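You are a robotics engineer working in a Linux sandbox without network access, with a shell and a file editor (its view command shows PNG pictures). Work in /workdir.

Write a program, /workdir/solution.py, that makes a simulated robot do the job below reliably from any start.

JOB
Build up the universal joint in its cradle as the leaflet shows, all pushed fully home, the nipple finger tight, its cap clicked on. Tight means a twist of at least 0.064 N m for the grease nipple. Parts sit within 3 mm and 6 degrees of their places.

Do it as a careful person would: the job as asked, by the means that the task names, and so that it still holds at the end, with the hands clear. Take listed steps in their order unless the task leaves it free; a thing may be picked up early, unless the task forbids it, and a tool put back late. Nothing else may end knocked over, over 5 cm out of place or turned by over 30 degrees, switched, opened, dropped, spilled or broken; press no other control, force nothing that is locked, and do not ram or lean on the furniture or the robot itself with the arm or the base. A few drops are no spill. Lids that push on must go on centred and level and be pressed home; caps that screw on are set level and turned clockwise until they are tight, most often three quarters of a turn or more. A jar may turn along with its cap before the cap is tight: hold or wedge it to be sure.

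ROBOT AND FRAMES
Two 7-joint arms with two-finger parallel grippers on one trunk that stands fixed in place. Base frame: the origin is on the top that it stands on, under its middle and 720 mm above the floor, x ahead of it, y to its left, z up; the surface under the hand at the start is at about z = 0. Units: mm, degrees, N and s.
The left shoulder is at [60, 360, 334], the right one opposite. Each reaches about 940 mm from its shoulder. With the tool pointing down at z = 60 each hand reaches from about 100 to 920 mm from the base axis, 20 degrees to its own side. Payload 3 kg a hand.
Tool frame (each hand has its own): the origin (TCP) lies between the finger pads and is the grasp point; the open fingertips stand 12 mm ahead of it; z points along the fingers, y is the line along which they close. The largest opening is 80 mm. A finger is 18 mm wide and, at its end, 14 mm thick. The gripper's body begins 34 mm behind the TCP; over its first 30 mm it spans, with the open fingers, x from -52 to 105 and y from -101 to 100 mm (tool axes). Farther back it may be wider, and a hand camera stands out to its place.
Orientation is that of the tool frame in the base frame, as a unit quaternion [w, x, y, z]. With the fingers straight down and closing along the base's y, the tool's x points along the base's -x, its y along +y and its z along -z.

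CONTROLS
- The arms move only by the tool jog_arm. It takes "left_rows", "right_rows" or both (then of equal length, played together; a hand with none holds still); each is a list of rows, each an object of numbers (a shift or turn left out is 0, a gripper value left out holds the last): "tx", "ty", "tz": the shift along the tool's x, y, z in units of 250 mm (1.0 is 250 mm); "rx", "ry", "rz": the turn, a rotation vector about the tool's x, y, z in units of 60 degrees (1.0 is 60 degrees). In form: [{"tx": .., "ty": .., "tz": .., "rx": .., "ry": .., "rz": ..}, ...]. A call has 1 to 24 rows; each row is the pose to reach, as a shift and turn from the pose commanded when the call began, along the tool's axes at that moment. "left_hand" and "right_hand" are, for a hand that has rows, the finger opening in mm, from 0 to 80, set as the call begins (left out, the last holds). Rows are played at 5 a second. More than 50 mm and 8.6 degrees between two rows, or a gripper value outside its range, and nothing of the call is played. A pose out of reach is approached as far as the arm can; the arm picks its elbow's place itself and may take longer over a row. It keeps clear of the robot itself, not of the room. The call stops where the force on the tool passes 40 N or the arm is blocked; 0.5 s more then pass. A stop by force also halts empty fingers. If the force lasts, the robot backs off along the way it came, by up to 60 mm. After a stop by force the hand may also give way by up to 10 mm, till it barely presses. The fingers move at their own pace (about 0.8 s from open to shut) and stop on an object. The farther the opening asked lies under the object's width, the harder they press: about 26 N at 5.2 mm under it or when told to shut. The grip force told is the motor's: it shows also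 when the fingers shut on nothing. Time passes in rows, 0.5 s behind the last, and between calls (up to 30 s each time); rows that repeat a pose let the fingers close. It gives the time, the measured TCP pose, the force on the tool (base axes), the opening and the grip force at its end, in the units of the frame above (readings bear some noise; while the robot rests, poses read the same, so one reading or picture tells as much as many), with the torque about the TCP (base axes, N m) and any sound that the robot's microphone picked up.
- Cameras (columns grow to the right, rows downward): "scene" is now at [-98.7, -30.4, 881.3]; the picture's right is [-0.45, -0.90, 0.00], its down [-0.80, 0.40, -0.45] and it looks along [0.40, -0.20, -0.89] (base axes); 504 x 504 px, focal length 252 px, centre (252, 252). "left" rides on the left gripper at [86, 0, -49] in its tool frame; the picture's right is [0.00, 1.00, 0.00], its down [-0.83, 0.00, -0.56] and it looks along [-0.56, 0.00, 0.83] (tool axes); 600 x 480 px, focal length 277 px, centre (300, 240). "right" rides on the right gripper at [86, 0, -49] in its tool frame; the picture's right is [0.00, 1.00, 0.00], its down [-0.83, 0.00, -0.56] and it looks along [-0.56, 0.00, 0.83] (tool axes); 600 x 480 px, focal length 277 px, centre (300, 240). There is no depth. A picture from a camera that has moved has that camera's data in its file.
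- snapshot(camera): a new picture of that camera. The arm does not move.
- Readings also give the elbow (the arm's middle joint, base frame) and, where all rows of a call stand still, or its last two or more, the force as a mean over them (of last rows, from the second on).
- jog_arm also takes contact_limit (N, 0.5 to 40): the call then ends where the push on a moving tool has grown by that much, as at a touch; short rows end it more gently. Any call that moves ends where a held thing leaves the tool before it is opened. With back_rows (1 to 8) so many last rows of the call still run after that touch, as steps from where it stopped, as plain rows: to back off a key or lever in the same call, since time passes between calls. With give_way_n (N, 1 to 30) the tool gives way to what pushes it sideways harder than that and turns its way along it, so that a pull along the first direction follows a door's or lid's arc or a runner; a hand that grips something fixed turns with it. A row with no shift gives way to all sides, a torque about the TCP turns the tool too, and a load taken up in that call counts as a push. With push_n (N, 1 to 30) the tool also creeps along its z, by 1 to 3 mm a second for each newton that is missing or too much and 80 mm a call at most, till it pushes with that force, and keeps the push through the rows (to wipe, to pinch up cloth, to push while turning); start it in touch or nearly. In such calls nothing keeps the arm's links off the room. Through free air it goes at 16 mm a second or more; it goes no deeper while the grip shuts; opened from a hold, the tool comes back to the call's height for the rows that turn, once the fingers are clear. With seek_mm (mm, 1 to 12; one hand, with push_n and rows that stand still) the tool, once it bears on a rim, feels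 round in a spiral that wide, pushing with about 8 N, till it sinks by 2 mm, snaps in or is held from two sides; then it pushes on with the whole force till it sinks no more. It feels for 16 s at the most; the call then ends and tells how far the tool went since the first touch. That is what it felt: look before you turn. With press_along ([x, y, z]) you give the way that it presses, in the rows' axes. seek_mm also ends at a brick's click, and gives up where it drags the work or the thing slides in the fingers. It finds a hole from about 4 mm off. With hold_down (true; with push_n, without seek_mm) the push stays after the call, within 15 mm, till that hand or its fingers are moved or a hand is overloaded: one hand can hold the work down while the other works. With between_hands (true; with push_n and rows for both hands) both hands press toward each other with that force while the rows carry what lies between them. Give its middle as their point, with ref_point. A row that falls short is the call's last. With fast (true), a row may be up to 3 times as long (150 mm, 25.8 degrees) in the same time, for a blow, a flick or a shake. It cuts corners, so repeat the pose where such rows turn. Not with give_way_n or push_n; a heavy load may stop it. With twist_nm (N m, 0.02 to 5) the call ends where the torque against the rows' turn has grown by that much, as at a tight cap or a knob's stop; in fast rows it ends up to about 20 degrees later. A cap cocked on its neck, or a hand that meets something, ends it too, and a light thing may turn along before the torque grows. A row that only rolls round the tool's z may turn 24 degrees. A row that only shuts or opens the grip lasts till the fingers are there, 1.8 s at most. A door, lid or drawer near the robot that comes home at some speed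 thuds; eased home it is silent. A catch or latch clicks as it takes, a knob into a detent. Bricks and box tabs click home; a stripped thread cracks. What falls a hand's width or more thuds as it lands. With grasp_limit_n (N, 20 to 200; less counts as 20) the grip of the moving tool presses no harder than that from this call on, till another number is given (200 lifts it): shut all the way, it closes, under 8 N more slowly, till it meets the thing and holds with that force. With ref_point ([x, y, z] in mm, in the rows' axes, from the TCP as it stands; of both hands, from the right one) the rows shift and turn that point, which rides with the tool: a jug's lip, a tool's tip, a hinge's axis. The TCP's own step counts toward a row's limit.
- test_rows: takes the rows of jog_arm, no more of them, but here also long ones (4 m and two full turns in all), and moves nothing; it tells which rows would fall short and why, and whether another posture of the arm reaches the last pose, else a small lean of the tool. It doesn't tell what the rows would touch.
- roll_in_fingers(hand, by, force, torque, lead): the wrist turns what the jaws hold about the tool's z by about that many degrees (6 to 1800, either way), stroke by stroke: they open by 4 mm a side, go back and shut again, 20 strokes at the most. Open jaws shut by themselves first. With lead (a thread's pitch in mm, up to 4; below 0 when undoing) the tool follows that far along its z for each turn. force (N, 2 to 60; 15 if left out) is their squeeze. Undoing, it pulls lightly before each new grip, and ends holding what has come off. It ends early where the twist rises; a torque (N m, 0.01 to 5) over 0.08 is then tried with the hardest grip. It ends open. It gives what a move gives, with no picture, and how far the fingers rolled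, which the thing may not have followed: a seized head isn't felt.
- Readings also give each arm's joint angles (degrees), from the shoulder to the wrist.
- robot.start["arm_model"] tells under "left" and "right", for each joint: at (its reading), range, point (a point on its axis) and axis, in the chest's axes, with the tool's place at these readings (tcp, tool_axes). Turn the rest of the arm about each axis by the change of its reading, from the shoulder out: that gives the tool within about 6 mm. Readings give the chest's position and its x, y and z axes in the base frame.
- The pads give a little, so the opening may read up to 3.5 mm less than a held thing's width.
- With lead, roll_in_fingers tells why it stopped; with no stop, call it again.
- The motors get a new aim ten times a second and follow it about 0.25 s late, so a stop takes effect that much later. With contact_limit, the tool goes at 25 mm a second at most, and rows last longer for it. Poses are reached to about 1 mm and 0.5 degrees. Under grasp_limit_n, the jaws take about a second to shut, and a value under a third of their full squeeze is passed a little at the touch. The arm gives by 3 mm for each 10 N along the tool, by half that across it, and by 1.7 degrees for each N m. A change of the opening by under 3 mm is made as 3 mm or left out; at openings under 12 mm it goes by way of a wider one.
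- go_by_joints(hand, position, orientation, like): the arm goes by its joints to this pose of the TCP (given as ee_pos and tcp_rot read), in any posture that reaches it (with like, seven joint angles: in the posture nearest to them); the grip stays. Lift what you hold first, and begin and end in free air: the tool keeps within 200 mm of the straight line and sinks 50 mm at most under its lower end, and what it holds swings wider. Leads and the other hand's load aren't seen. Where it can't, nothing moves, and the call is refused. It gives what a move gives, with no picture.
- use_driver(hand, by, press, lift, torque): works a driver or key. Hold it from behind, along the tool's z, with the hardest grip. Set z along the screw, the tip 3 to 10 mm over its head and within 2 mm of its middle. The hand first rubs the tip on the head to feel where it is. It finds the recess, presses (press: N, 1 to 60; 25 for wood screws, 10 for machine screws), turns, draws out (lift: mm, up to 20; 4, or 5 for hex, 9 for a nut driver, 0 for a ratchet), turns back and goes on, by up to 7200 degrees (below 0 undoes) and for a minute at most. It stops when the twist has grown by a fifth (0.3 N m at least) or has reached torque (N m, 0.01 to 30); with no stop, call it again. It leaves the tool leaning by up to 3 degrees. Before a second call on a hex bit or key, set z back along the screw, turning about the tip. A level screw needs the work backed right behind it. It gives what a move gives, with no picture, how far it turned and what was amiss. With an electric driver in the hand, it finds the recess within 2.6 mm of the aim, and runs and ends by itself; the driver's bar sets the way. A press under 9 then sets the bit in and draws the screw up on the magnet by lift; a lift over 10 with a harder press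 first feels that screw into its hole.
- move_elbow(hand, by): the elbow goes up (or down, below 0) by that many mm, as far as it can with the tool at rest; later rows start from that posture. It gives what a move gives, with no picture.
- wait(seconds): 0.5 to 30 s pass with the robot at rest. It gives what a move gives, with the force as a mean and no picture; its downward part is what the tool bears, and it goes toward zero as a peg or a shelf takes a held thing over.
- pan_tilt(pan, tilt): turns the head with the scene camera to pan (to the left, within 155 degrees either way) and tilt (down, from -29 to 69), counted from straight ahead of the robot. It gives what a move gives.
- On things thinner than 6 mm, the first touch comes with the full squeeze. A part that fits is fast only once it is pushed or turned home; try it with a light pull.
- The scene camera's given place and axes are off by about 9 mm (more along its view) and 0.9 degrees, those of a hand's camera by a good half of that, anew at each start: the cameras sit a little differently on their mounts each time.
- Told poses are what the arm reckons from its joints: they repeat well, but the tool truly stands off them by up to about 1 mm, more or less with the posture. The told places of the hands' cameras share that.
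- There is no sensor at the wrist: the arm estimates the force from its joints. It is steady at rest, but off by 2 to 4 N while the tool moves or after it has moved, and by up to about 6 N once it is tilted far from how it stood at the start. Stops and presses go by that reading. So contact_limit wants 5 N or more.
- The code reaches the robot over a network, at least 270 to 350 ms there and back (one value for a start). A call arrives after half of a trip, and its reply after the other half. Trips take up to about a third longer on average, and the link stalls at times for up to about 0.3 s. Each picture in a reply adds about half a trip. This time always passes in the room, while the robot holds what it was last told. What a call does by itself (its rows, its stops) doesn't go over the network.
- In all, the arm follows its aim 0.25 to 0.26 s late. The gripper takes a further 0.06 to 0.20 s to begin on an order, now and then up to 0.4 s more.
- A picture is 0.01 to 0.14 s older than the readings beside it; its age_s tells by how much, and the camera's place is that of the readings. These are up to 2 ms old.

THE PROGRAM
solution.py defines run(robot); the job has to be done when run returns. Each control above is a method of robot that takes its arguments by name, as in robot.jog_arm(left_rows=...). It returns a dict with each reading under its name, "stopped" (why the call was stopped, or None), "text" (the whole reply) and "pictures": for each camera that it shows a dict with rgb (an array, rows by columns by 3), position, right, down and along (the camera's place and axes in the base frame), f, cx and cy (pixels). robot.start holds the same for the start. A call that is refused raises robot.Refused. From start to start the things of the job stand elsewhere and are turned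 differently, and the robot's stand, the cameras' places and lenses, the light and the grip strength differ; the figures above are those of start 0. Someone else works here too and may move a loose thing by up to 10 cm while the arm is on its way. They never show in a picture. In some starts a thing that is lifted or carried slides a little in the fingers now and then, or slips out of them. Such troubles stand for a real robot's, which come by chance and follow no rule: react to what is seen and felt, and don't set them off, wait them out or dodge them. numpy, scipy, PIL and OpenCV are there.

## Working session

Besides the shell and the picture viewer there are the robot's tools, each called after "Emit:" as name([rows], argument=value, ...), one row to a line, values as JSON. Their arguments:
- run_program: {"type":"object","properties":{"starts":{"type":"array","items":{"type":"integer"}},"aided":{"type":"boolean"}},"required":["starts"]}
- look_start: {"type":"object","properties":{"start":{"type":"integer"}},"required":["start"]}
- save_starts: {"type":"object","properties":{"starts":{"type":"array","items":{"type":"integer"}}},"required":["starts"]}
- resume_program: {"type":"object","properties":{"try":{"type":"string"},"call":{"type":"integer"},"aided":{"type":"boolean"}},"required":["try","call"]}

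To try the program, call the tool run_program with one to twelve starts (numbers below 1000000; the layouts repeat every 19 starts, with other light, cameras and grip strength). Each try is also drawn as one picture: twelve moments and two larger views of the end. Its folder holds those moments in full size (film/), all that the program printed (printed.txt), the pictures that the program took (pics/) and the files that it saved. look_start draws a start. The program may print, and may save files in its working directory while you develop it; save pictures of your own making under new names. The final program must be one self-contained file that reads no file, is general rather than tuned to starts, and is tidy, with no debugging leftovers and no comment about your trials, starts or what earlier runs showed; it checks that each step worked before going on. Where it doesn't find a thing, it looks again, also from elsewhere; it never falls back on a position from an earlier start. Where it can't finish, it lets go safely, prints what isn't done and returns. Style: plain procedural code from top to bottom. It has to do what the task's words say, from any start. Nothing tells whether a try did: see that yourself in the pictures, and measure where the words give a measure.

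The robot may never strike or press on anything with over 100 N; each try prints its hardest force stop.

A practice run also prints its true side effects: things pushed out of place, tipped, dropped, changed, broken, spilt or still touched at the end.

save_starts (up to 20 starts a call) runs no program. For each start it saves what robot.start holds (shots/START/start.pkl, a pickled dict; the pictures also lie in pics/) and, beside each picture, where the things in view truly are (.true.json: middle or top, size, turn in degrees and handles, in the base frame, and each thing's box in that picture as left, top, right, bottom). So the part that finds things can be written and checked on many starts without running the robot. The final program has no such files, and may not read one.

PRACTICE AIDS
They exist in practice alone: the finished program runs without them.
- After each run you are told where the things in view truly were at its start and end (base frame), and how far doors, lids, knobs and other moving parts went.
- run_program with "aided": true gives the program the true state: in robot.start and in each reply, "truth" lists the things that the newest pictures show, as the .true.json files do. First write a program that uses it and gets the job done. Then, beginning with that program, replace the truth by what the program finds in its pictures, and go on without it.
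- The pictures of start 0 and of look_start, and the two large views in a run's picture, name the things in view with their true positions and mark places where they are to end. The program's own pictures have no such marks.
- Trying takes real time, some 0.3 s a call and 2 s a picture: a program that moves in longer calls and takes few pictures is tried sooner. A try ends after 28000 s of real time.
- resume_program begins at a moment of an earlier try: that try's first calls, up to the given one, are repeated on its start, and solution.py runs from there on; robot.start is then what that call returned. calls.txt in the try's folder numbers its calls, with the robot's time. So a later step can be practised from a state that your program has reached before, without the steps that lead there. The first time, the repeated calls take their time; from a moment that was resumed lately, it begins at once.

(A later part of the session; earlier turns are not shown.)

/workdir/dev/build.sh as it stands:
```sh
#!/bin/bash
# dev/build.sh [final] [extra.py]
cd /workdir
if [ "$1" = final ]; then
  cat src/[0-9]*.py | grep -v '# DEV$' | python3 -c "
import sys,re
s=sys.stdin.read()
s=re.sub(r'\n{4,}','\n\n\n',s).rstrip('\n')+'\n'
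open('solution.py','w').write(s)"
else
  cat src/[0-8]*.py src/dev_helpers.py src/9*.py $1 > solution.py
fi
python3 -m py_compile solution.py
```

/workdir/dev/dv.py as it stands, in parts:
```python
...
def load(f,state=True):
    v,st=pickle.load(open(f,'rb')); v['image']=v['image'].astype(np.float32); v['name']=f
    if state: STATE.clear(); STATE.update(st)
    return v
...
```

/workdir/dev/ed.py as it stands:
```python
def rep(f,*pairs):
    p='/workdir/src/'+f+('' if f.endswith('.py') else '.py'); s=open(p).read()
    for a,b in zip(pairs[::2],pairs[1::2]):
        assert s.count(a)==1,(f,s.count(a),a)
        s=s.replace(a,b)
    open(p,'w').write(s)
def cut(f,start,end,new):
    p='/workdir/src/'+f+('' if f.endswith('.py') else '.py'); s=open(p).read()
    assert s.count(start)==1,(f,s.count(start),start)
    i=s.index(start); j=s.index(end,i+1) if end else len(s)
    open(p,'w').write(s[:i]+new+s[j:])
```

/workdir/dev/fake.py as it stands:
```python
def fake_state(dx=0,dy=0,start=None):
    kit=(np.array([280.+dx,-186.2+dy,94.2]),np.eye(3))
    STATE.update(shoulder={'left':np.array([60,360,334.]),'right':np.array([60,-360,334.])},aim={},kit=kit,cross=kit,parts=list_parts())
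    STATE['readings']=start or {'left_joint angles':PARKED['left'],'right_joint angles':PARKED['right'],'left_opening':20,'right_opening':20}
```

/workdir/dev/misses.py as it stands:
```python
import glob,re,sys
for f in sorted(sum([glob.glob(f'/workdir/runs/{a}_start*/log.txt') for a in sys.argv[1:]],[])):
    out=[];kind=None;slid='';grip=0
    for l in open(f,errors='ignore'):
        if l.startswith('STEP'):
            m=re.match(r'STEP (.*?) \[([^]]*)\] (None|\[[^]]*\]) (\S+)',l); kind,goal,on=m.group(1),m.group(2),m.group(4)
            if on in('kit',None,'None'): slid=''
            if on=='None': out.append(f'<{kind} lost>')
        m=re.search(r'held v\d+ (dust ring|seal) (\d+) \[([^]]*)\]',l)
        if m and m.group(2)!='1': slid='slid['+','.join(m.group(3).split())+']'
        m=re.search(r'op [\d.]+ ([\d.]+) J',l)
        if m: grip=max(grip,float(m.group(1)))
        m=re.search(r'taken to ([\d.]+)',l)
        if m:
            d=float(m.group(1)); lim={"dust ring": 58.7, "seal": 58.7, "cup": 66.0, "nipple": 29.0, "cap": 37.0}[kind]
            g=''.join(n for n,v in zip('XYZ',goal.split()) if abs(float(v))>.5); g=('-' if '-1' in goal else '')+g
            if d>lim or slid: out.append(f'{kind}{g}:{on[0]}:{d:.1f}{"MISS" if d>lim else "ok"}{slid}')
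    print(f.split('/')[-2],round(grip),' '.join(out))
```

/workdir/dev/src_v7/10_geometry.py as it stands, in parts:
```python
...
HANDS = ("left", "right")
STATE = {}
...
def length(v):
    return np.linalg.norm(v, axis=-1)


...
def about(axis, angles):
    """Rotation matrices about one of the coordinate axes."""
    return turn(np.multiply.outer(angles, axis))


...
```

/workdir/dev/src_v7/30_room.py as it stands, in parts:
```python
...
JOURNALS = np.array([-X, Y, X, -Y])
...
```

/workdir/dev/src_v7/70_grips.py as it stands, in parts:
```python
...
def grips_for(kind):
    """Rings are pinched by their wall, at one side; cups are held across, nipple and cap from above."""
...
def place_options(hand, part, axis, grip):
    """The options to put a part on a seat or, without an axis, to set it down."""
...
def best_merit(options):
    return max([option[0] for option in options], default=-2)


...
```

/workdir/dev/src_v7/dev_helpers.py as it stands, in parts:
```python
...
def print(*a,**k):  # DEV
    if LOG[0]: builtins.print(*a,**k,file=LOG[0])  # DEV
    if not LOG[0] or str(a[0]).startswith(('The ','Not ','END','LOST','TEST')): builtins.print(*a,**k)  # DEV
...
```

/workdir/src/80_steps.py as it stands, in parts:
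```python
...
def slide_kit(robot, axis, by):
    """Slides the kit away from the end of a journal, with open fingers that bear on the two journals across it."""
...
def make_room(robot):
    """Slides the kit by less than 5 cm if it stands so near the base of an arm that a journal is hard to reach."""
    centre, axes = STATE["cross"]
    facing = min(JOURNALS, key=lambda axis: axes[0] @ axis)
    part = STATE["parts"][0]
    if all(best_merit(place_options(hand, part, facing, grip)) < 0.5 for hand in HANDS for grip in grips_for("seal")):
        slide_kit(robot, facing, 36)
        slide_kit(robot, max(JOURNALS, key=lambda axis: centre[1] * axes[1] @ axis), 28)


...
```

```bash
cd /workdir; for d in runs/0[34]*_start*; do s=${d##*start}; m=$((s%19)); if [ $m = 2 -o $m = 4 ] && [ -f $d/log.txt ]; then echo $d $m; grep -a "calibrated right" $d/log.txt | head -1 | cut -c1-80; grep -a "   cross v" $d/log.txt | tail -1; fi; done; ls runs/042_start3004
```

```text
runs/038_start21 2
   calibrated right [ 280.16 -286.07   94.05] [-0.05  0.05  0.  ] [0.91 0.93 0.9
   cross v101 [ 316.18 -258.23   92.69] [-0.06  0.03 -1.13] 0.89
runs/038_start23 4
   calibrated right [ 280.06 -336.18   94.43] [-0.04  0.04 -0.03] [0.82 0.8  0.7
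   cross v105 [ 319.43 -308.65   93.5 ] [-0.09 -0.   -1.17] 0.9
runs/042_start3004 2
   calibrated right [ 279.34 -286.13   94.34] [-0.02  0.02 -0.13] [0.83 0.74 0.7
   cross v106 [ 316.65 -258.12   94.27] [-0.    0.   -1.74] 0.82
runs/042_start3006 4
   calibrated right [ 280.96 -335.56   93.9 ] [ 0.03  0.05 -0.04] [0.85 0.85 0.8
   cross v102 [ 317.21 -307.8    92.84] [-0.03  0.   -1.97] 0.85
calls.txt
film
film.png
log.txt
marks.pkl
pics
printed.txt
solution.py
v001.pkl
v002.pkl
v003.pkl
v004.pkl
v005.pkl
v006.pkl
v007.pkl
v008.pkl
v009.pkl
v010.pkl
v011.pkl
v012.pkl
v013.pkl
v014.pkl
v015.pkl
v016.pkl
v017.pkl
v018.pkl
v019.pkl
v020.pkl
v021.pkl
v022.pkl
v023.pkl
v024.pkl
v025.pkl
v026.pkl
v027.pkl
v028.pkl
v029.pkl
v030.pkl
v031.pkl
v032.pkl
v033.pkl
v034.pkl
v035.pkl
v036.pkl
v037.pkl
v038.pkl
v039.pkl
v040.pkl
v041.pkl
v042.pkl
v043.pkl
v044.pkl
v045.pkl
v046.pkl
v047.pkl
v048.pkl
v049.pkl
v050.pkl
v051.pkl
v052.pkl
v053.pkl
v054.pkl
v055.pkl
v056.pkl
v057.pkl
v058.pkl
v059.pkl
v060.pkl
v061.pkl
v062.pkl
v063.pkl
v064.pkl
v065.pkl
v066.pkl
v067.pkl
v068.pkl
v069.pkl
v070.pkl
v071.pkl
v072.pkl
v073.pkl
v074.pkl
v075.pkl
v076.pkl
v077.pkl
v078.pkl
v079.pkl
v080.pkl
v081.pkl
v082.pkl
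v083.pkl
v084.pkl
v085.pkl
v086.pkl
v087.pkl
v088.pkl
v089.pkl
v090.pkl
v091.pkl
v092.pkl
v093.pkl
v094.pkl
v095.pkl
v096.pkl
v097.pkl
v098.pkl
v099.pkl
v100.pkl
v101.pkl
v102.pkl
v103.pkl
v104.pkl
v105.pkl
v106.pkl
```

```bash
cd /workdir; for r in 038_start23 042_start3004; do echo $r; grep -a -v "goq" runs/$r/log.txt | awk '/calibrated left/{f=1} /share dust/{exit} f' | cut -c1-190; grep -a "   cross v" runs/$r/log.txt | awk '{print $3,$4,$5}' | tr -d '[]' | awk '{printf "%d,%d ", $1,$2}'; echo; done
```

```text
038_start23
   calibrated left [ 280.61 -336.34   94.44] [-0.07  0.08  0.14] [0.87 0.88 0.85 0.86]
   kit [ 280.54 -336.37   94.43] [-0.07  0.08  0.08] [0.76, 0.86]
cap 1.2191139705178693 [ 282.42229828 -256.34643079   22.43499746]
   begin left merit 0.87 at [ 255.  -336.4   98. ] z [-0. -0. -1.] x [ 1.  0. -0.]
   cross v9 [ 281.8  -335.83   93.94] [0.01 0.03 0.22] 0.75
   jog l 53.2 [256.2, -336.2, 97.0] e [-0.0, -0.3, -0.5, 0.4] F [-0.4, -0.1, -0.4] op 76.0 0.1 J [52, 52, 29, 82, -28, 54, -91]   
   jog l 57.0 [292.1, -337.4, 98.0] e [-8.1, -1.6, 0.6, 0.8] F [-12.8, 0.0, 1.9] op 76.4 0.1 J [51, 54, 29, 77, -28, 56, -95]   
   jog l 58.5 [299.7, -337.7, 97.8] e [-8.6, -2.0, 0.4, 0.8] F [-13.1, -0.9, 1.5] op 76.4 0.1 J [50, 55, 29, 76, -28, 56, -96]   
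   jog l 61.0 [293.7, -335.8, 157.2] e [-0.0, 0.0, -0.2, 0.2] F [0.2, -0.2, -0.2] op 76.0 0.0 J [49, 49, 31, 78, -26, 60, -95]   
   begin left merit 0.94 at [ 262.3 -302.1  311.7] z [ 0.48 -0.28 -0.83] x [ 0.72 -0.41  0.56]
   kit [ 320.77 -338.26   94.49] [-0.08  0.08 -0.73] [0.79]
   begin left merit 0.94 at [ 321.2 -363.8   97.5] z [-0.  0. -1.] x [0.01 1.   0.  ]
   cross v11 [ 319.87 -337.01   93.7 ] [ 0.03 -0.01 -0.62] 0.74
   jog l 77.2 [319.7, -362.8, 97.0] e [0.1, -0.2, -0.2, 0.3] F [-0.7, 1.7, -1.1] op 76.0 0.1 J [68, 57, 4, 64, -4, 59, -19]   
   jog l 80.6 [318.1, -331.7, 100.3] e [-1.9, -5.1, 3.1, 0.8] F [-1.3, -12.4, 0.0] op 76.0 0.5 J [67, 50, 4, 78, -4, 52, -20]   
   jog l 81.8 [318.3, -327.2, 100.5] e [-1.7, -5.7, 3.3, 0.8] F [-0.8, -15.5, -0.9] op 76.4 0.1 J [66, 49, 4, 80, -4, 51, -20]   
   jog l 84.2 [320.0, -333.1, 156.8] e [0.1, 0.2, -0.4, 0.2] F [-0.4, 0.5, -0.7] op 76.0 0.0 J [66, 45, 5, 77, -4, 58, -19]   
   begin right merit 0.97 at [ 373.4 -278.3  315.2] z [-0.48 -0.28 -0.83] x [-0.72 -0.41  0.56]
   kit [ 317.65 -309.41   94.49] [-0.08  0.08 -1.14] [0.65]
281,-335 319,-337 319,-307 319,-307 319,-307 319,-307 319,-307 319,-307 319,-306 319,-307 319,-306 319,-307 319,-308 319,-308 319,-307 318,-308 318,-307 319,-307 318,-307 319,-307 318,-307 318,-307 317,-308 317,-308 317,-308 317,-308 318,-307 318,-307 319,-308 319,-307 319,-307 318,-307 319,-308 319,-308 319,-307 319,-307 319,-307 319,-308 319,-307 319,-308 318,-308 318,-308 318,-308 319,-308 318,-307 318,-307 318,-307 318,-307 318,-307 318,-307 317,-308 317,-307 317,-308 319,-308 319,-307 318,-308 319,-308 318,-308 318,-308 318,-308 318,-307 317,-308 317,-308 318,-307 317,-308 318,-307 317,-307 318,-307 318,-307 317,-307 317,-308 317,-308 317,-308 318,-307 319,-307 319,-307 319,-307 319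,-308 319,-308 319,-308 319,-308 317,-308 317,-308 317,-307 319,-307 319,-307 319,-308 319,-308 319,-308 319,-308 
042_start3004
   calibrated left [ 279.86 -286.52   94.81] [-0.05  0.02 -0.13] [0.73 0.76 0.8  0.77]
   kit [ 279.25 -286.4    94.58] [-0.05  0.02 -0.04] [0.74, 0.72]
cap [(0.91, array([ 339., -262.,   23.])), (0.77, array([ 341., -260.,   23.])), (1.34, array([ 339., -260.,   23.])), (1.13, array([ 341., -260.,   23.]))]
   begin left merit 0.94 at [ 254.3 -286.5   98.3] z [-0. -0. -1.] x [ 1. -0. -0.]
   cross v9 [ 280.41 -286.14   93.95] [-0.11 -0.02  0.04] 0.67
   jog l 60.4 [254.7, -286.3, 97.6] e [-0.1, -0.1, 0.2, 0.2] F [-1.2, 1.0, 0.6] op 76.1 0.0 J [62, 40, 13, 97, -12, 44, -100]   
   jog l 64.2 [291.5, -287.4, 97.9] e [-7.3, -1.3, 0.4, 0.8] F [-13.7, -0.5, 3.4] op 76.1 0.1 J [59, 42, 13, 94, -12, 46, -104]   
   jog l 65.6 [297.7, -287.6, 98.0] e [-8.4, -1.5, 0.5, 0.9] F [-17.5, 1.4, 3.2] op 76.1 0.1 J [59, 42, 13, 93, -12, 46, -104]   
   jog l 68.2 [291.1, -285.4, 157.6] e [-0.6, 0.6, 0.1, 0.2] F [0.9, -0.4, -2.0] op 76.1 0.1 J [58, 36, 14, 94, -11, 51, -103]   
   begin left merit 0.96 at [ 284.1 -226.3  294.2] z [ 0.28 -0.48 -0.83] x [ 0.41 -0.72  0.56]
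   kit [ 317.37 -287.4    94.6 ] [-0.05  0.02 -1.04] [0.74]
   begin left merit 0.89 at [ 317.9 -313.3   97.5] z [ 0. -0. -1.] x [-0.01 -1.    0.  ]
   cross v11 [ 317.41 -286.71   93.81] [ 0.02  0.   -0.81] 0.75
   jog l 85.6 [316.8, -312.7, 96.5] e [-0.2, -0.4, -0.8, 0.2] F [1.4, 0.8, 0.1] op 76.1 0.1 J [45, 52, 32, 83, -31, 54, -185]   
   jog l 88.8 [315.9, -281.3, 99.7] e [-1.7, -5.0, 2.4, 0.7] F [1.6, -18.8, -2.4] op 76.1 0.1 J [40, 47, 33, 92, -32, 50, -185]   
   jog l 90.0 [316.0, -277.2, 100.0] e [-1.6, -5.9, 2.7, 0.8] F [-1.6, -18.8, -0.7] op 76.1 0.6 J [40, 47, 33, 94, -32, 49, -185]   
   jog l 92.6 [317.5, -283.1, 156.9] e [0.0, 0.2, -0.4, 0.2] F [-0.5, -0.8, -2.1] op 76.1 0.0 J [39, 43, 36, 91, -29, 56, -186]   
   begin left merit 0.96 at [ 286.7 -199.9  294.1] z [ 0.28 -0.48 -0.83] x [ 0.41 -0.72  0.56]
   kit [ 317.6  -258.53   94.6 ] [-0.05  0.02 -1.07] [0.71]
280,-286 317,-286 317,-257 317,-257 317,-258 317,-257 318,-257 316,-257 316,-257 316,-257 317,-257 316,-257 317,-257 316,-258 317,-257 317,-258 316,-258 317,-257 317,-257 317,-257 316,-257 316,-257 316,-258 316,-258 316,-258 316,-258 317,-258 316,-258 317,-258 317,-257 318,-257 316,-257 317,-257 316,-257 317,-257 317,-257 317,-257 317,-257 316,-257 316,-257 315,-257 316,-257 317,-258 317,-257 316,-257 316,-256 316,-258 316,-258 316,-258 316,-258 316,-257 314,-257 315,-257 317,-258 316,-257 317,-258 316,-258 316,-258 316,-258 317,-258 317,-258 318,-257 316,-257 316,-257 316,-257 316,-257 316,-258 316,-258 316,-258 316,-257 317,-257 316,-258 316,-258 316,-258 316,-258 316,-258 316,-257 316,-257 317,-257 317,-257 317,-257 317,-257 317,-257 317,-257 316,-257 316,-257 316,-257 316,-258 316,-258 316,-258 316,-258 316,-258 
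```

```bash
cd /workdir; cat > dev/t.py <<'EOF'
exec(open('/workdir/dev/dv.py').read())
import builtins,io,contextlib
for run,c0 in (('042_start3006',(280,-336)),('042_start3004',(280,-286))):
  for d in ((36,28),(36,26),(38,24),(40,21),(34,28),(34,24)):
    load(f'runs/{run}/v008.pkl')
    STATE['kit']=STATE['cross']=(np.r_[np.add(c0,d),94.2],about(Z,-1.2))
    out=[]
    for kind in ('seal','cup'):
        part=[p for p in STATE['parts'] if p['kind']==kind][0]
        for ax in JOURNALS:
            out.append(max(best_merit(place_options(h,part,ax,g)) for h in HANDS for g in grips_for(kind)))
    builtins.print(run,d,np.round(out,2))
EOF
python3 dev/t.py
```

```text
042_start3006 (36, 28) [0.55 0.97 0.94 0.93 0.87 0.97 0.95 0.69]
042_start3006 (36, 26) [0.5  0.97 0.94 0.92 0.86 0.97 0.95 0.69]
042_start3006 (38, 24) [0.51 0.97 0.93 0.92 0.86 0.97 0.95 0.69]
042_start3006 (40, 21) [0.51 0.97 0.93 0.92 0.87 0.96 0.94 0.68]
042_start3006 (34, 28) [0.48 0.97 0.95 0.93 0.86 0.97 0.95 0.69]
042_start3006 (34, 24) [0.42 0.97 0.94 0.92 0.85 0.97 0.94 0.69]
042_start3004 (36, 28) [0.93 0.97 0.95 0.95 0.95 0.97 0.95 0.94]
042_start3004 (36, 26) [0.93 0.97 0.95 0.95 0.96 0.97 0.95 0.94]
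042_start3004 (38, 24) [0.92 0.97 0.95 0.95 0.96 0.97 0.95 0.95]
042_start3004 (40, 21) [0.92 0.97 0.95 0.95 0.96 0.97 0.95 0.95]
042_start3004 (34, 28) [0.93 0.97 0.95 0.95 0.96 0.97 0.95 0.94]
042_start3004 (34, 24) [0.93 0.97 0.95 0.95 0.94 0.97 0.95 0.95]
```

```bash
cd /workdir; cat > dev/e.py <<'EOF'
exec(open('/workdir/dev/ed.py').read())
rep('80_steps',
'''        slide_kit(robot, max(JOURNALS, key=lambda axis: centre[1] * axes[1] @ axis), 28)
''','''        sideways = np.sqrt(np.clip(44.5 ** 2 - length(STATE["cross"][0] - centre) ** 2, 0, 27 ** 2))
        slide_kit(robot, max(JOURNALS, key=lambda axis: centre[1] * axes[1] @ axis), sideways)
''')
EOF
python3 dev/e.py && dev/build.sh && echo built
```

```text
built
```

Emit:
run_program(starts=[3045,3046,3047,3049,3054,3056,3057,3042,3044,3043,3055,3040], aided=true)

```text
start 3045: the program ran to its end; ended at 882 s after 380 calls; force stops 0; side effects: none; picture: runs/045_start3045/film.png
truly, at the start (base frame, mm): 
truly, at the end (base frame, mm): dust ring middle [281.0, -153.0, 94.0], turned -1.0 degrees; rubber seal middle [281.0, -147.0, 94.0], turned -1.0 degrees; needle cup middle [281.0, -131.0, 94.0], turned -1.0 degrees; dust ring middle [314.0, -187.0, 94.0], turned -91.0 degrees; rubber seal middle [319.0, -187.0, 94.0], turned -91.0 degrees; needle cup middle [336.0, -187.0, 94.0], turned -91.0 degrees; dust ring middle [279.0, -220.0, 94.0], turned 179.0 degrees; rubber seal middle [241.0, -185.0, 94.0], turned 89.0 degrees; needle cup middle [224.0, -185.0, 94.0], turned 89.0 degrees; dust ring middle [246.0, -186.0, 94.0], turned 89.0 degrees; rubber seal middle [279.0, -225.0, 94.0], turned 179.0 degrees; needle cup middle [279.0, -242.0, 94.0], turned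 178.0 degrees; grease nipple middle [280.0, -186.0, 117.0], turned 124.0 degrees; dust cap middle [280.0, -186.0, 127.0], turned -147.0 degrees; wing nut middle [300.0, 341.0, 157.0], turned -90.0 degrees; copper washer middle [300.0, 341.0, 143.0], turned -90.0 degrees
The universal joint is built up.
END 881.6 calls 380

start 3046: the program ran to its end; ended at 897 s after 411 calls; force stops 0; side effects: none; picture: runs/045_start3046/film.png
truly, at the start (base frame, mm): needle cup middle [265.0, -385.0, 34.0], turned -90.0 degrees; dust ring middle [313.0, -87.0, 33.0], turned -90.0 degrees; needle cup middle [265.0, -465.0, 34.0], turned -90.0 degrees; dust ring middle [371.0, -87.0, 33.0], turned -90.0 degrees; rubber seal middle [371.0, -7.0, 33.0], turned -90.0 degrees; needle cup middle [350.0, -385.0, 34.0], turned -90.0 degrees; dust ring middle [429.0, -87.0, 33.0], turned -90.0 degrees; rubber seal middle [429.0, -8.0, 33.0], turned -90.0 degrees; needle cup middle [350.0, -465.0, 34.0], turned -90.0 degrees; grease nipple middle [435.0, -386.0, 33.0], turned -90.0 degrees; dust cap middle [309.0, -311.0, 22.0], turned 125.0 degrees; new filter element middle [420.0, 116.0, 50.0], turned -90.0 degrees; lorry joint cross middle [330.0, -236.0, 94.0], turned -90.0 degrees; wing nut middle [350.0, 291.0, 157.0], turned -90.0 degrees; pebble middle [655.0, -16.0, 4.0], turned -71.0 degrees; pebble middle [650.0, -77.0, 5.0], turned 53.0 degrees
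truly, at the end (base frame, mm): dust ring middle [329.0, -202.0, 94.0], turned 1.0 degrees; rubber seal middle [329.0, -197.0, 94.0], turned 1.0 degrees; needle cup middle [273.0, -237.0, 94.0], turned 91.0 degrees; dust ring middle [363.0, -235.0, 94.0], turned -89.0 degrees; rubber seal middle [369.0, -235.0, 94.0], turned -89.0 degrees; needle cup middle [329.0, -180.0, 94.0], turned 1.0 degrees; dust ring middle [331.0, -270.0, 94.0], turned -179.0 degrees; rubber seal middle [291.0, -237.0, 94.0], turned 91.0 degrees; needle cup middle [386.0, -235.0, 94.0], turned -89.0 degrees; dust ring middle [296.0, -237.0, 94.0], turned 91.0 degrees; rubber seal middle [331.0, -275.0, 94.0], turned -179.0 degrees; needle cup middle [331.0, -292.0, 94.0], turned -179.0 degrees; grease nipple middle [330.0, -236.0, 117.0], turned 93.0 degrees; dust cap middle [330.0, -236.0, 127.0], turned -145.0 degrees; wing nut middle [350.0, 291.0, 157.0], turned -90.0 degrees; copper washer middle [350.0, 291.0, 143.0], turned -90.0 degrees
The universal joint is built up.
END 896.5 calls 411

start 3047: the program ran to its end; ended at 917 s after 394 calls; force stops 0; side effects: none; picture: runs/045_start3047/film.png
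truly, at the start (base frame, mm): needle cup middle [265.0, -335.0, 34.0], turned -90.0 degrees; dust ring middle [313.0, -37.0, 33.0], turned -90.0 degrees; needle cup middle [265.0, -415.0, 34.0], turned -90.0 degrees; dust ring middle [371.0, -37.0, 33.0], turned -90.0 degrees; needle cup middle [350.0, -335.0, 34.0], turned -90.0 degrees; dust ring middle [429.0, -37.0, 33.0], turned -90.0 degrees; rubber seal middle [429.0, 42.0, 33.0], turned -90.0 degrees; needle cup middle [350.0, -415.0, 34.0], turned -90.0 degrees; grease nipple middle [435.0, -336.0, 33.0], turned -90.0 degrees; dust cap middle [429.0, -304.0, 22.0], turned -139.0 degrees; leaflet middle [803.0, 53.0, 133.0], turned -89.0 degrees; pebble middle [655.0, 34.0, 4.0], turned -71.0 degrees; pebble middle [650.0, -27.0, 5.0], turned 53.0 degrees; new filter element middle [420.0, 166.0, 50.0], turned -90.0 degrees; lorry joint cross middle [330.0, -186.0, 94.0], turned -90.0 degrees; wing nut middle [350.0, 341.0, 157.0], turned -90.0 degrees
truly, at the end (base frame, mm): dust ring middle [330.0, -152.0, 94.0], turned 0.0 degrees; rubber seal middle [369.0, -186.0, 94.0], turned -90.0 degrees; needle cup middle [274.0, -185.0, 94.0], turned 90.0 degrees; dust ring middle [329.0, -219.0, 94.0], turned 180.0 degrees; rubber seal middle [330.0, -147.0, 94.0], turned 0.0 degrees; needle cup middle [385.0, -186.0, 94.0], turned -90.0 degrees; dust ring middle [363.0, -186.0, 94.0], turned -90.0 degrees; rubber seal middle [329.0, -225.0, 94.0], turned 180.0 degrees; needle cup middle [330.0, -130.0, 94.0], turned 0.0 degrees; dust ring middle [296.0, -185.0, 94.0], turned 90.0 degrees; rubber seal middle [291.0, -185.0, 94.0], turned 90.0 degrees; needle cup middle [329.0, -241.0, 94.0], turned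 179.0 degrees; grease nipple middle [330.0, -186.0, 117.0], turned 180.0 degrees; dust cap middle [330.0, -186.0, 127.0], turned -137.0 degrees; wing nut middle [350.0, 341.0, 157.0], turned -90.0 degrees; copper washer middle [350.0, 341.0, 143.0], turned -90.0 degrees
The universal joint is built up.
END 916.5 calls 394

start 3049: the program ran to its end; ended at 922 s after 400 calls; force stops 0; side effects: none; picture: runs/045_start3049/film.png
truly, at the start (base frame, mm): 
truly, at the end (base frame, mm): dust ring middle [329.0, -202.0, 94.0], turned 0.0 degrees; rubber seal middle [329.0, -197.0, 94.0], turned 0.0 degrees; needle cup middle [273.0, -236.0, 94.0], turned 90.0 degrees; dust ring middle [296.0, -236.0, 94.0], turned 90.0 degrees; rubber seal middle [369.0, -236.0, 94.0], turned -90.0 degrees; needle cup middle [329.0, -180.0, 94.0], turned 0.0 degrees; dust ring middle [330.0, -269.0, 94.0], turned -179.0 degrees; rubber seal middle [290.0, -236.0, 94.0], turned 90.0 degrees; needle cup middle [385.0, -235.0, 94.0], turned -90.0 degrees; dust ring middle [363.0, -236.0, 94.0], turned -90.0 degrees; rubber seal middle [330.0, -275.0, 94.0], turned -179.0 degrees; needle cup middle [330.0, -291.0, 94.0], turned -179.0 degrees; grease nipple middle [329.0, -236.0, 117.0], turned 124.0 degrees; dust cap middle [329.0, -236.0, 127.0], turned -175.0 degrees; wing nut middle [350.0, 291.0, 157.0], turned -90.0 degrees; copper washer middle [350.0, 291.0, 143.0], turned -90.0 degrees
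The universal joint is built up.
END 921.6 calls 400

start 3054: the program ran to its end; ended at 863 s after 387 calls; force stops 0; side effects: none; picture: runs/045_start3054/film.png
truly, at the start (base frame, mm): 
truly, at the end (base frame, mm): dust ring middle [331.0, -153.0, 94.0], turned -1.0 degrees; rubber seal middle [331.0, -147.0, 94.0], turned -1.0 degrees; needle cup middle [274.0, -185.0, 94.0], turned 89.0 degrees; dust ring middle [329.0, -220.0, 94.0], turned 179.0 degrees; rubber seal middle [369.0, -187.0, 94.0], turned -91.0 degrees; needle cup middle [386.0, -187.0, 94.0], turned -92.0 degrees; dust ring middle [364.0, -187.0, 94.0], turned -91.0 degrees; rubber seal middle [329.0, -225.0, 94.0], turned 179.0 degrees; needle cup middle [331.0, -131.0, 94.0], turned -1.0 degrees; dust ring middle [297.0, -185.0, 94.0], turned 89.0 degrees; rubber seal middle [291.0, -185.0, 94.0], turned 89.0 degrees; needle cup middle [329.0, -242.0, 94.0], turned 179.0 degrees; grease nipple middle [330.0, -186.0, 117.0], turned 61.0 degrees; dust cap middle [330.0, -186.0, 127.0], turned 127.0 degrees; wing nut middle [350.0, 341.0, 157.0], turned -90.0 degrees; copper washer middle [350.0, 341.0, 143.0], turned -90.0 degrees
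The universal joint is built up.
END 862.7 calls 387

start 3056: the program ran to its end; ended at 869 s after 385 calls; force stops 0; side effects: none; picture: runs/045_start3056/film.png
truly, at the start (base frame, mm): 
truly, at the end (base frame, mm): dust ring middle [281.0, -153.0, 94.0], turned -1.0 degrees; rubber seal middle [281.0, -147.0, 94.0], turned -2.0 degrees; needle cup middle [281.0, -130.0, 94.0], turned -2.0 degrees; dust ring middle [314.0, -187.0, 94.0], turned -91.0 degrees; rubber seal middle [319.0, -187.0, 94.0], turned -91.0 degrees; needle cup middle [336.0, -187.0, 94.0], turned -92.0 degrees; dust ring middle [279.0, -220.0, 94.0], turned 179.0 degrees; rubber seal middle [241.0, -185.0, 94.0], turned 88.0 degrees; needle cup middle [224.0, -185.0, 94.0], turned 88.0 degrees; dust ring middle [246.0, -185.0, 94.0], turned 88.0 degrees; rubber seal middle [279.0, -225.0, 94.0], turned 179.0 degrees; needle cup middle [279.0, -242.0, 94.0], turned 178.0 degrees; grease nipple middle [280.0, -186.0, 117.0], turned 59.0 degrees; dust cap middle [280.0, -186.0, 127.0], turned -141.0 degrees; wing nut middle [300.0, 341.0, 157.0], turned -90.0 degrees; copper washer middle [300.0, 341.0, 143.0], turned -90.0 degrees
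The universal joint is built up.
END 868.5 calls 385

start 3057: the program ran to its end; ended at 884 s after 398 calls; force stops 0; side effects: none; picture: runs/045_start3057/film.png
truly, at the start (base frame, mm): 
truly, at the end (base frame, mm): dust ring middle [331.0, -203.0, 94.0], turned -1.0 degrees; rubber seal middle [369.0, -237.0, 94.0], turned -91.0 degrees; needle cup middle [274.0, -235.0, 94.0], turned 89.0 degrees; dust ring middle [363.0, -237.0, 94.0], turned -91.0 degrees; rubber seal middle [331.0, -197.0, 94.0], turned -1.0 degrees; needle cup middle [331.0, -181.0, 94.0], turned -1.0 degrees; dust ring middle [329.0, -270.0, 94.0], turned 179.0 degrees; rubber seal middle [291.0, -235.0, 94.0], turned 89.0 degrees; needle cup middle [385.0, -237.0, 94.0], turned -91.0 degrees; dust ring middle [296.0, -235.0, 94.0], turned 89.0 degrees; rubber seal middle [329.0, -275.0, 94.0], turned 179.0 degrees; needle cup middle [329.0, -292.0, 94.0], turned 178.0 degrees; grease nipple middle [330.0, -236.0, 117.0], turned 60.0 degrees; dust cap middle [330.0, -236.0, 127.0], turned 31.0 degrees; wing nut middle [350.0, 291.0, 157.0], turned -90.0 degrees; copper washer middle [350.0, 291.0, 143.0], turned -90.0 degrees
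The universal joint is built up.
END 883.8 calls 398

start 3042: the program ran to its end; ended at 1258 s after 544 calls; force stops 0; side effects: none; picture: runs/045_start3042/film.png
truly, at the start (base frame, mm): rubber seal middle [205.0, -57.0, 33.0], turned -90.0 degrees; rubber seal middle [263.0, -57.0, 33.0], turned -90.0 degrees; dust ring middle [321.0, -137.0, 33.0], turned -90.0 degrees; rubber seal middle [321.0, -57.0, 33.0], turned -90.0 degrees; needle cup middle [300.0, -435.0, 34.0], turned -90.0 degrees; dust ring middle [379.0, -137.0, 33.0], turned -90.0 degrees; rubber seal middle [379.0, -57.0, 33.0], turned -90.0 degrees; needle cup middle [300.0, -515.0, 34.0], turned -90.0 degrees; grease nipple middle [385.0, -436.0, 33.0], turned -90.0 degrees; dust cap middle [340.0, -260.0, 22.0], turned 93.0 degrees; leaflet middle [750.0, -69.0, 133.0], turned -94.0 degrees; pebble middle [600.0, -127.0, 5.0], turned 53.0 degrees; pebble middle [605.0, -66.0, 4.0], turned -71.0 degrees; new filter element middle [370.0, 66.0, 50.0], turned -90.0 degrees; pebble middle [561.0, -297.0, 4.0], turned -13.0 degrees; lorry joint cross middle [280.0, -286.0, 94.0], turned -90.0 degrees
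truly, at the end (base frame, mm): dust ring middle [318.0, -230.0, 94.0], turned 177.0 degrees; rubber seal middle [319.0, -225.0, 94.0], turned -3.0 degrees; needle cup middle [261.0, -261.0, 94.0], turned 87.0 degrees; dust ring middle [350.0, -266.0, 94.0], turned -93.0 degrees; rubber seal middle [356.0, -266.0, 94.0], turned -93.0 degrees; needle cup middle [372.0, -267.0, 94.0], turned -92.0 degrees; dust ring middle [315.0, -297.0, 94.0], turned 177.0 degrees; rubber seal middle [278.0, -262.0, 94.0], turned 87.0 degrees; needle cup middle [319.0, -208.0, 94.0], turned -3.0 degrees; dust ring middle [283.0, -262.0, 94.0], turned 87.0 degrees; rubber seal middle [315.0, -303.0, 94.0], turned 177.0 degrees; needle cup middle [314.0, -319.0, 94.0], turned 177.0 degrees; grease nipple middle [317.0, -264.0, 117.0], turned 147.0 degrees; dust cap middle [317.0, -264.0, 127.0], turned 59.0 degrees; wing nut middle [300.0, 241.0, 157.0], turned -90.0 degrees; copper washer middle [300.0, 241.0, 143.0], turned -90.0 degrees
truly, parts that move: ball stud turns from 0 (shut) to 22 (open) degrees: -0 at the start, -0 to -0 on the way, -0 at the end
The dust ring has slipped out of the fingers.
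The dust ring has slipped out of the fingers.
The universal joint is built up.
END 1257.9 calls 544

start 3044: the program ran to its end; ended at 1073 s after 478 calls; force stops 0; side effects: none; picture: runs/045_start3044/film.png
truly, at the start (base frame, mm): 
truly, at the end (base frame, mm): dust ring middle [317.0, -278.0, 94.0], turned -1.0 degrees; rubber seal middle [317.0, -273.0, 94.0], turned -1.0 degrees; needle cup middle [261.0, -311.0, 94.0], turned 89.0 degrees; dust ring middle [350.0, -312.0, 94.0], turned -91.0 degrees; rubber seal middle [355.0, -312.0, 94.0], turned -91.0 degrees; needle cup middle [372.0, -313.0, 94.0], turned -91.0 degrees; dust ring middle [316.0, -345.0, 94.0], turned 179.0 degrees; rubber seal middle [316.0, -351.0, 94.0], turned 179.0 degrees; needle cup middle [317.0, -256.0, 94.0], turned -1.0 degrees; dust ring middle [283.0, -311.0, 94.0], turned 89.0 degrees; rubber seal middle [277.0, -311.0, 94.0], turned 89.0 degrees; needle cup middle [315.0, -367.0, 94.0], turned 179.0 degrees; grease nipple middle [316.0, -312.0, 117.0], turned 34.0 degrees; dust cap middle [316.0, -312.0, 127.0], turned 34.0 degrees; ball stud middle [544.0, 462.0, 16.0], turned to -0.0 degrees (shut 0.0, open 22.0); ball joint middle [580.0, 447.0, 14.0], turned 122.0 degrees
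truly, parts that move: ball stud turns from 0 (shut) to 22 (open) degrees: -0 at the start, -0 to -0 on the way, -0 at the end
The universal joint is built up.
END 1072.4 calls 478

start 3043: the program ran to its end; ended at 1395 s after 582 calls; force stops 0; side effects: none; picture: runs/045_start3043/film.png
truly, at the start (base frame, mm): 
truly, at the end (base frame, mm): dust ring middle [330.0, -152.0, 94.0], turned 0.0 degrees; rubber seal middle [369.0, -186.0, 94.0], turned -90.0 degrees; needle cup middle [274.0, -186.0, 94.0], turned 90.0 degrees; dust ring middle [330.0, -219.0, 94.0], turned 180.0 degrees; rubber seal middle [330.0, -147.0, 94.0], turned 0.0 degrees; needle cup middle [385.0, -186.0, 94.0], turned -90.0 degrees; dust ring middle [363.0, -186.0, 94.0], turned -90.0 degrees; rubber seal middle [330.0, -225.0, 94.0], turned 180.0 degrees; needle cup middle [330.0, -241.0, 94.0], turned 180.0 degrees; dust ring middle [296.0, -186.0, 94.0], turned 90.0 degrees; rubber seal middle [291.0, -186.0, 94.0], turned 90.0 degrees; needle cup middle [330.0, -130.0, 94.0], turned 0.0 degrees; grease nipple middle [330.0, -186.0, 117.0], turned -173.0 degrees; dust cap middle [330.0, -186.0, 127.0], turned 165.0 degrees; wing nut middle [350.0, 341.0, 157.0], turned -90.0 degrees; copper washer middle [350.0, 341.0, 143.0], turned -90.0 degrees
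The dust ring has slipped out of the fingers.
The universal joint is built up.
END 1394.9 calls 582

start 3055: the program ran to its end; ended at 878 s after 395 calls; force stops 0; side effects: none; picture: runs/045_start3055/film.png
truly, at the start (base frame, mm): dust ring middle [255.0, -137.0, 33.0], turned -90.0 degrees; rubber seal middle [255.0, -57.0, 33.0], turned -90.0 degrees; needle cup middle [265.0, -435.0, 34.0], turned -90.0 degrees; dust ring middle [313.0, -137.0, 33.0], turned -90.0 degrees; rubber seal middle [313.0, -57.0, 33.0], turned -90.0 degrees; needle cup middle [265.0, -515.0, 34.0], turned -90.0 degrees; dust ring middle [371.0, -137.0, 33.0], turned -90.0 degrees; rubber seal middle [371.0, -57.0, 33.0], turned -90.0 degrees; needle cup middle [350.0, -435.0, 34.0], turned -90.0 degrees; dust ring middle [429.0, -137.0, 33.0], turned -90.0 degrees; rubber seal middle [429.0, -57.0, 33.0], turned -90.0 degrees; needle cup middle [350.0, -515.0, 34.0], turned -90.0 degrees; grease nipple middle [435.0, -436.0, 33.0], turned -90.0 degrees; dust cap middle [397.0, -324.0, 22.0], turned -99.0 degrees; lorry joint cross middle [330.0, -286.0, 94.0], turned -90.0 degrees; new filter element middle [420.0, 66.0, 50.0], turned -90.0 degrees
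truly, at the end (base frame, mm): dust ring middle [331.0, -253.0, 94.0], turned -1.0 degrees; rubber seal middle [331.0, -247.0, 94.0], turned -1.0 degrees; needle cup middle [274.0, -285.0, 94.0], turned 89.0 degrees; dust ring middle [363.0, -287.0, 94.0], turned -91.0 degrees; rubber seal middle [329.0, -325.0, 94.0], turned 179.0 degrees; needle cup middle [385.0, -287.0, 94.0], turned -91.0 degrees; dust ring middle [296.0, -285.0, 94.0], turned 89.0 degrees; rubber seal middle [369.0, -287.0, 94.0], turned -91.0 degrees; needle cup middle [331.0, -230.0, 94.0], turned -1.0 degrees; dust ring middle [329.0, -320.0, 94.0], turned 179.0 degrees; rubber seal middle [291.0, -285.0, 94.0], turned 89.0 degrees; needle cup middle [329.0, -342.0, 94.0], turned 179.0 degrees; grease nipple middle [330.0, -286.0, 117.0], turned 91.0 degrees; dust cap middle [330.0, -286.0, 127.0], turned -43.0 degrees; wing nut middle [350.0, 241.0, 157.0], turned -90.0 degrees; copper washer middle [350.0, 241.0, 143.0], turned -90.0 degrees
The universal joint is built up.
END 877.9 calls 395

start 3040: the program ran to its end; ended at 2011 s after 811 calls; force stops 1, the hardest at 40 N; side effects: none; picture: runs/045_start3040/film.png
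truly, at the start (base frame, mm): 
truly, at the end (base frame, mm): dust ring middle [295.0, -136.0, 94.0], turned -1.0 degrees; rubber seal middle [295.0, -130.0, 94.0], turned -1.0 degrees; needle cup middle [295.0, -113.0, 94.0], turned -1.0 degrees; dust ring middle [328.0, -170.0, 94.0], turned -91.0 degrees; rubber seal middle [334.0, -170.0, 94.0], turned -91.0 degrees; needle cup middle [351.0, -170.0, 94.0], turned -91.0 degrees; dust ring middle [294.0, -203.0, 94.0], turned 179.0 degrees; rubber seal middle [256.0, -169.0, 94.0], turned 89.0 degrees; needle cup middle [239.0, -169.0, 94.0], turned 89.0 degrees; dust ring middle [261.0, -169.0, 94.0], turned 89.0 degrees; rubber seal middle [294.0, -208.0, 94.0], turned 179.0 degrees; needle cup middle [294.0, -225.0, 94.0], turned 179.0 degrees; grease nipple middle [295.0, -169.0, 117.0], turned 60.0 degrees; dust cap middle [295.0, -169.0, 127.0], turned 103.0 degrees; wing nut middle [300.0, 341.0, 157.0], turned -90.0 degrees; copper washer middle [300.0, 341.0, 143.0], turned -90.0 degrees
The cap has slipped out of the fingers.
The universal joint is built up.
END 2010.7 calls 811
```

```bash
cd /workdir; python3 dev/misses.py 045; grep -an "^STEP\|has slipped\|refused\|passed its limit" runs/045_start3040/log.txt | cut -c1-220 | tail -60
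```

```text
045_start3040 39 <cap lost> <cap lost> <cap lost> <cap lost> <cap lost> <cap lost> <cap lost> <cup lost> <cup lost> <cup lost> <cup lost> <cup lost>
045_start3042 39 dust ring-X:l:54.2okslid[-1.82,0.,0.71] <dust ring lost> <dust ring lost> dust ring-Y:l:70.7MISSslid[3.11,0.,7.08] <dust ring lost> <dust ring lost> <cap lost>
045_start3043 22 <dust ring lost> <dust ring lost> <dust ring lost> <dust ring lost> <dust ring lost> nippleZ:r:29.6MISS nippleZ:r:29.2MISS nippleZ:r:29.1MISS <nipple lost> <cap lost>
045_start3044 44 cupY:r:74.1MISS <cap lost>
045_start3045 23 <cap lost>
045_start3046 30 dust ring-X:l:54.4okslid[-1.06,0.,-0.04] <cap lost>
045_start3047 35 <seal lost> <cap lost>
045_start3049 39 seal-Y:l:56.8okslid[1.,-0.,0.] cupY:r:75.7MISS <cap lost>
045_start3054 42 <cap lost>
045_start3055 21 cupY:r:73.3MISS <cap lost>
045_start3056 43 <cap lost>
045_start3057 45 dust ringX:l:54.1okslid[0.63,0.,-0.9] sealX:l:56.9okslid[2.18,0.,-2.86] <cap lost>
116:STEP dust ring [1. 0. 0.] [1. 0. 0.] left 162.1 calls 85
132:STEP dust ring [1. 0. 0.] [1. 0. 0.] cross 182.2 calls 96
143:STEP dust ring [-0. -1. -0.] None kit 198.8 calls 104
153:STEP dust ring [-0. -1. -0.] [-0. -1. -0.] left 213.9 calls 112
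169:STEP dust ring [-0. -1. -0.] [-0. -1. -0.] cross 234.0 calls 123
195:STEP seal [-1. -0. -0.] None kit 254.6 calls 134
205:STEP seal [-1. -0. -0.] [-1. -0. -0.] left 272.0 calls 142
222:STEP seal [-1. -0. -0.] [-1. -0. -0.] cross 294.6 calls 154
234:STEP seal [0. 1. 0.] None kit 312.0 calls 163
244:STEP seal [0. 1. 0.] [0. 1. 0.] left 328.4 calls 171
262:STEP seal [0. 1. 0.] [0. 1. 0.] cross 351.8 calls 184
273:STEP seal [1. 0. 0.] None kit 367.7 calls 192
281:STEP seal [1. 0. 0.] [1. 0. 0.] left 379.4 calls 198
296:STEP seal [1. 0. 0.] [1. 0. 0.] cross 398.4 calls 208
307:STEP seal [-0. -1. -0.] None kit 415.2 calls 216
316:STEP seal [-0. -1. -0.] [-0. -1. -0.] left 430.0 calls 223
332:STEP seal [-0. -1. -0.] [-0. -1. -0.] cross 450.2 calls 234
358:STEP cup [-1. -0. -0.] None kit 470.4 calls 245
366:STEP cup [-1. -0. -0.] [-1. -0. -0.] left 488.7 calls 251
380:STEP cup [0. 1. 0.] None kit 510.2 calls 260
389:STEP cup [0. 1. 0.] [0. 1. 0.] left 524.4 calls 267
404:STEP cup [1. 0. 0.] None kit 543.8 calls 277
413:STEP cup [1. 0. 0.] [1. 0. 0.] left 558.5 calls 284
427:STEP cup [-0. -1. -0.] None kit 576.4 calls 293
434:   jog l 587.7 [302.0, -412.1, 40.7] e [1.0, 1.0, -0.1, 0.6] F [2.1, -1.8, 1.2] op 37.3 37.7 J [68, 65, 6, 63, 0, 38, -110]   stopped in row 1 (left hand): the force on the tool passed its limit a
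436:STEP cup [-0. -1. -0.] [-0. -1. -0.] left 589.8 calls 300
461:STEP nipple [0. 0. 1.] None kit 615.4 calls 313
470:STEP nipple [0. 0. 1.] [0. 0. 1.] left 635.9 calls 320
483:STEP nipple [0. 0. 1.] [0. 0. 1.] cross 652.2 calls 328
506:STEP cap [0. 0. 1.] None None 766.3 calls 342
518:STEP cap [0. 0. 1.] None kit 795.5 calls 355
526:STEP cap [0. 0. 1.] None None 817.8 calls 361
539:STEP cap [0. 0. 1.] None kit 844.9 calls 375
551:The cap has slipped out of the fingers.
553:STEP cap [0. 0. 1.] [0. 0. 1.] None 878.6 calls 386
580:STEP cap [0. 0. 1.] [0. 0. 1.] kit 931.3 calls 416
593:STEP cap [0. 0. 1.] [0. 0. 1.] None 960.4 calls 427
611:STEP cap [0. 0. 1.] [0. 0. 1.] kit 994.9 calls 446
624:STEP cap [0. 0. 1.] [0. 0. 1.] None 1028.2 calls 457
641:STEP cap [0. 0. 1.] [0. 0. 1.] kit 1059.9 calls 475
657:STEP cap [0. 0. 1.] [0. 0. 1.] None 1097.9 calls 489
682:STEP cap [0. 0. 1.] [0. 0. 1.] kit 1150.1 calls 517
684:STEP cap [0. 0. 1.] [0. 0. 1.] None 1150.1 calls 517
697:STEP cap [0. 0. 1.] [0. 0. 1.] kit 1182.8 calls 531
711:STEP cap [0. 0. 1.] [0. 0. 1.] right 1212.6 calls 543
724:STEP cap [0. 0. 1.] [0. 0. 1.] cross 1231.1 calls 552
747:STEP cup [1. 0. 0.] [1. 0. 0.] None 1259.0 calls 565
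794:STEP cup [1. 0. 0.] [1. 0. 0.] kit 1451.4 calls 614
807:STEP cup [1. 0. 0.] None right 1490.6 calls 625
817:STEP cup [1. 0. 0.] None None 1513.6 calls 634
834:STEP cup [1. 0. 0.] None kit 1545.6 calls 652
842:STEP cup [1. 0. 0.] [1. 0. 0.] left 1567.7 calls 658
857:STEP cup [-0. -1. -0.] [-0. -1. -0.] None 1590.0 calls 668
883:STEP cup [-0. -1. -0.] [-0. -1. -0.] kit 1643.1 calls 696
899:STEP cup [-0. -1. -0.] [-0. -1. -0.] None 1694.5 calls 711
941:STEP cup [-0. -1. -0.] [-0. -1. -0.] kit 1866.5 calls 756
951:STEP cup [-0. -1. -0.] None right 1897.5 calls 764
959:STEP cup [-0. -1. -0.] None None 1915.4 calls 771
976:STEP cup [-0. -1. -0.] None kit 1947.2 calls 789
985:STEP cup [-0. -1. -0.] [-0. -1. -0.] left 1973.5 calls 796
```

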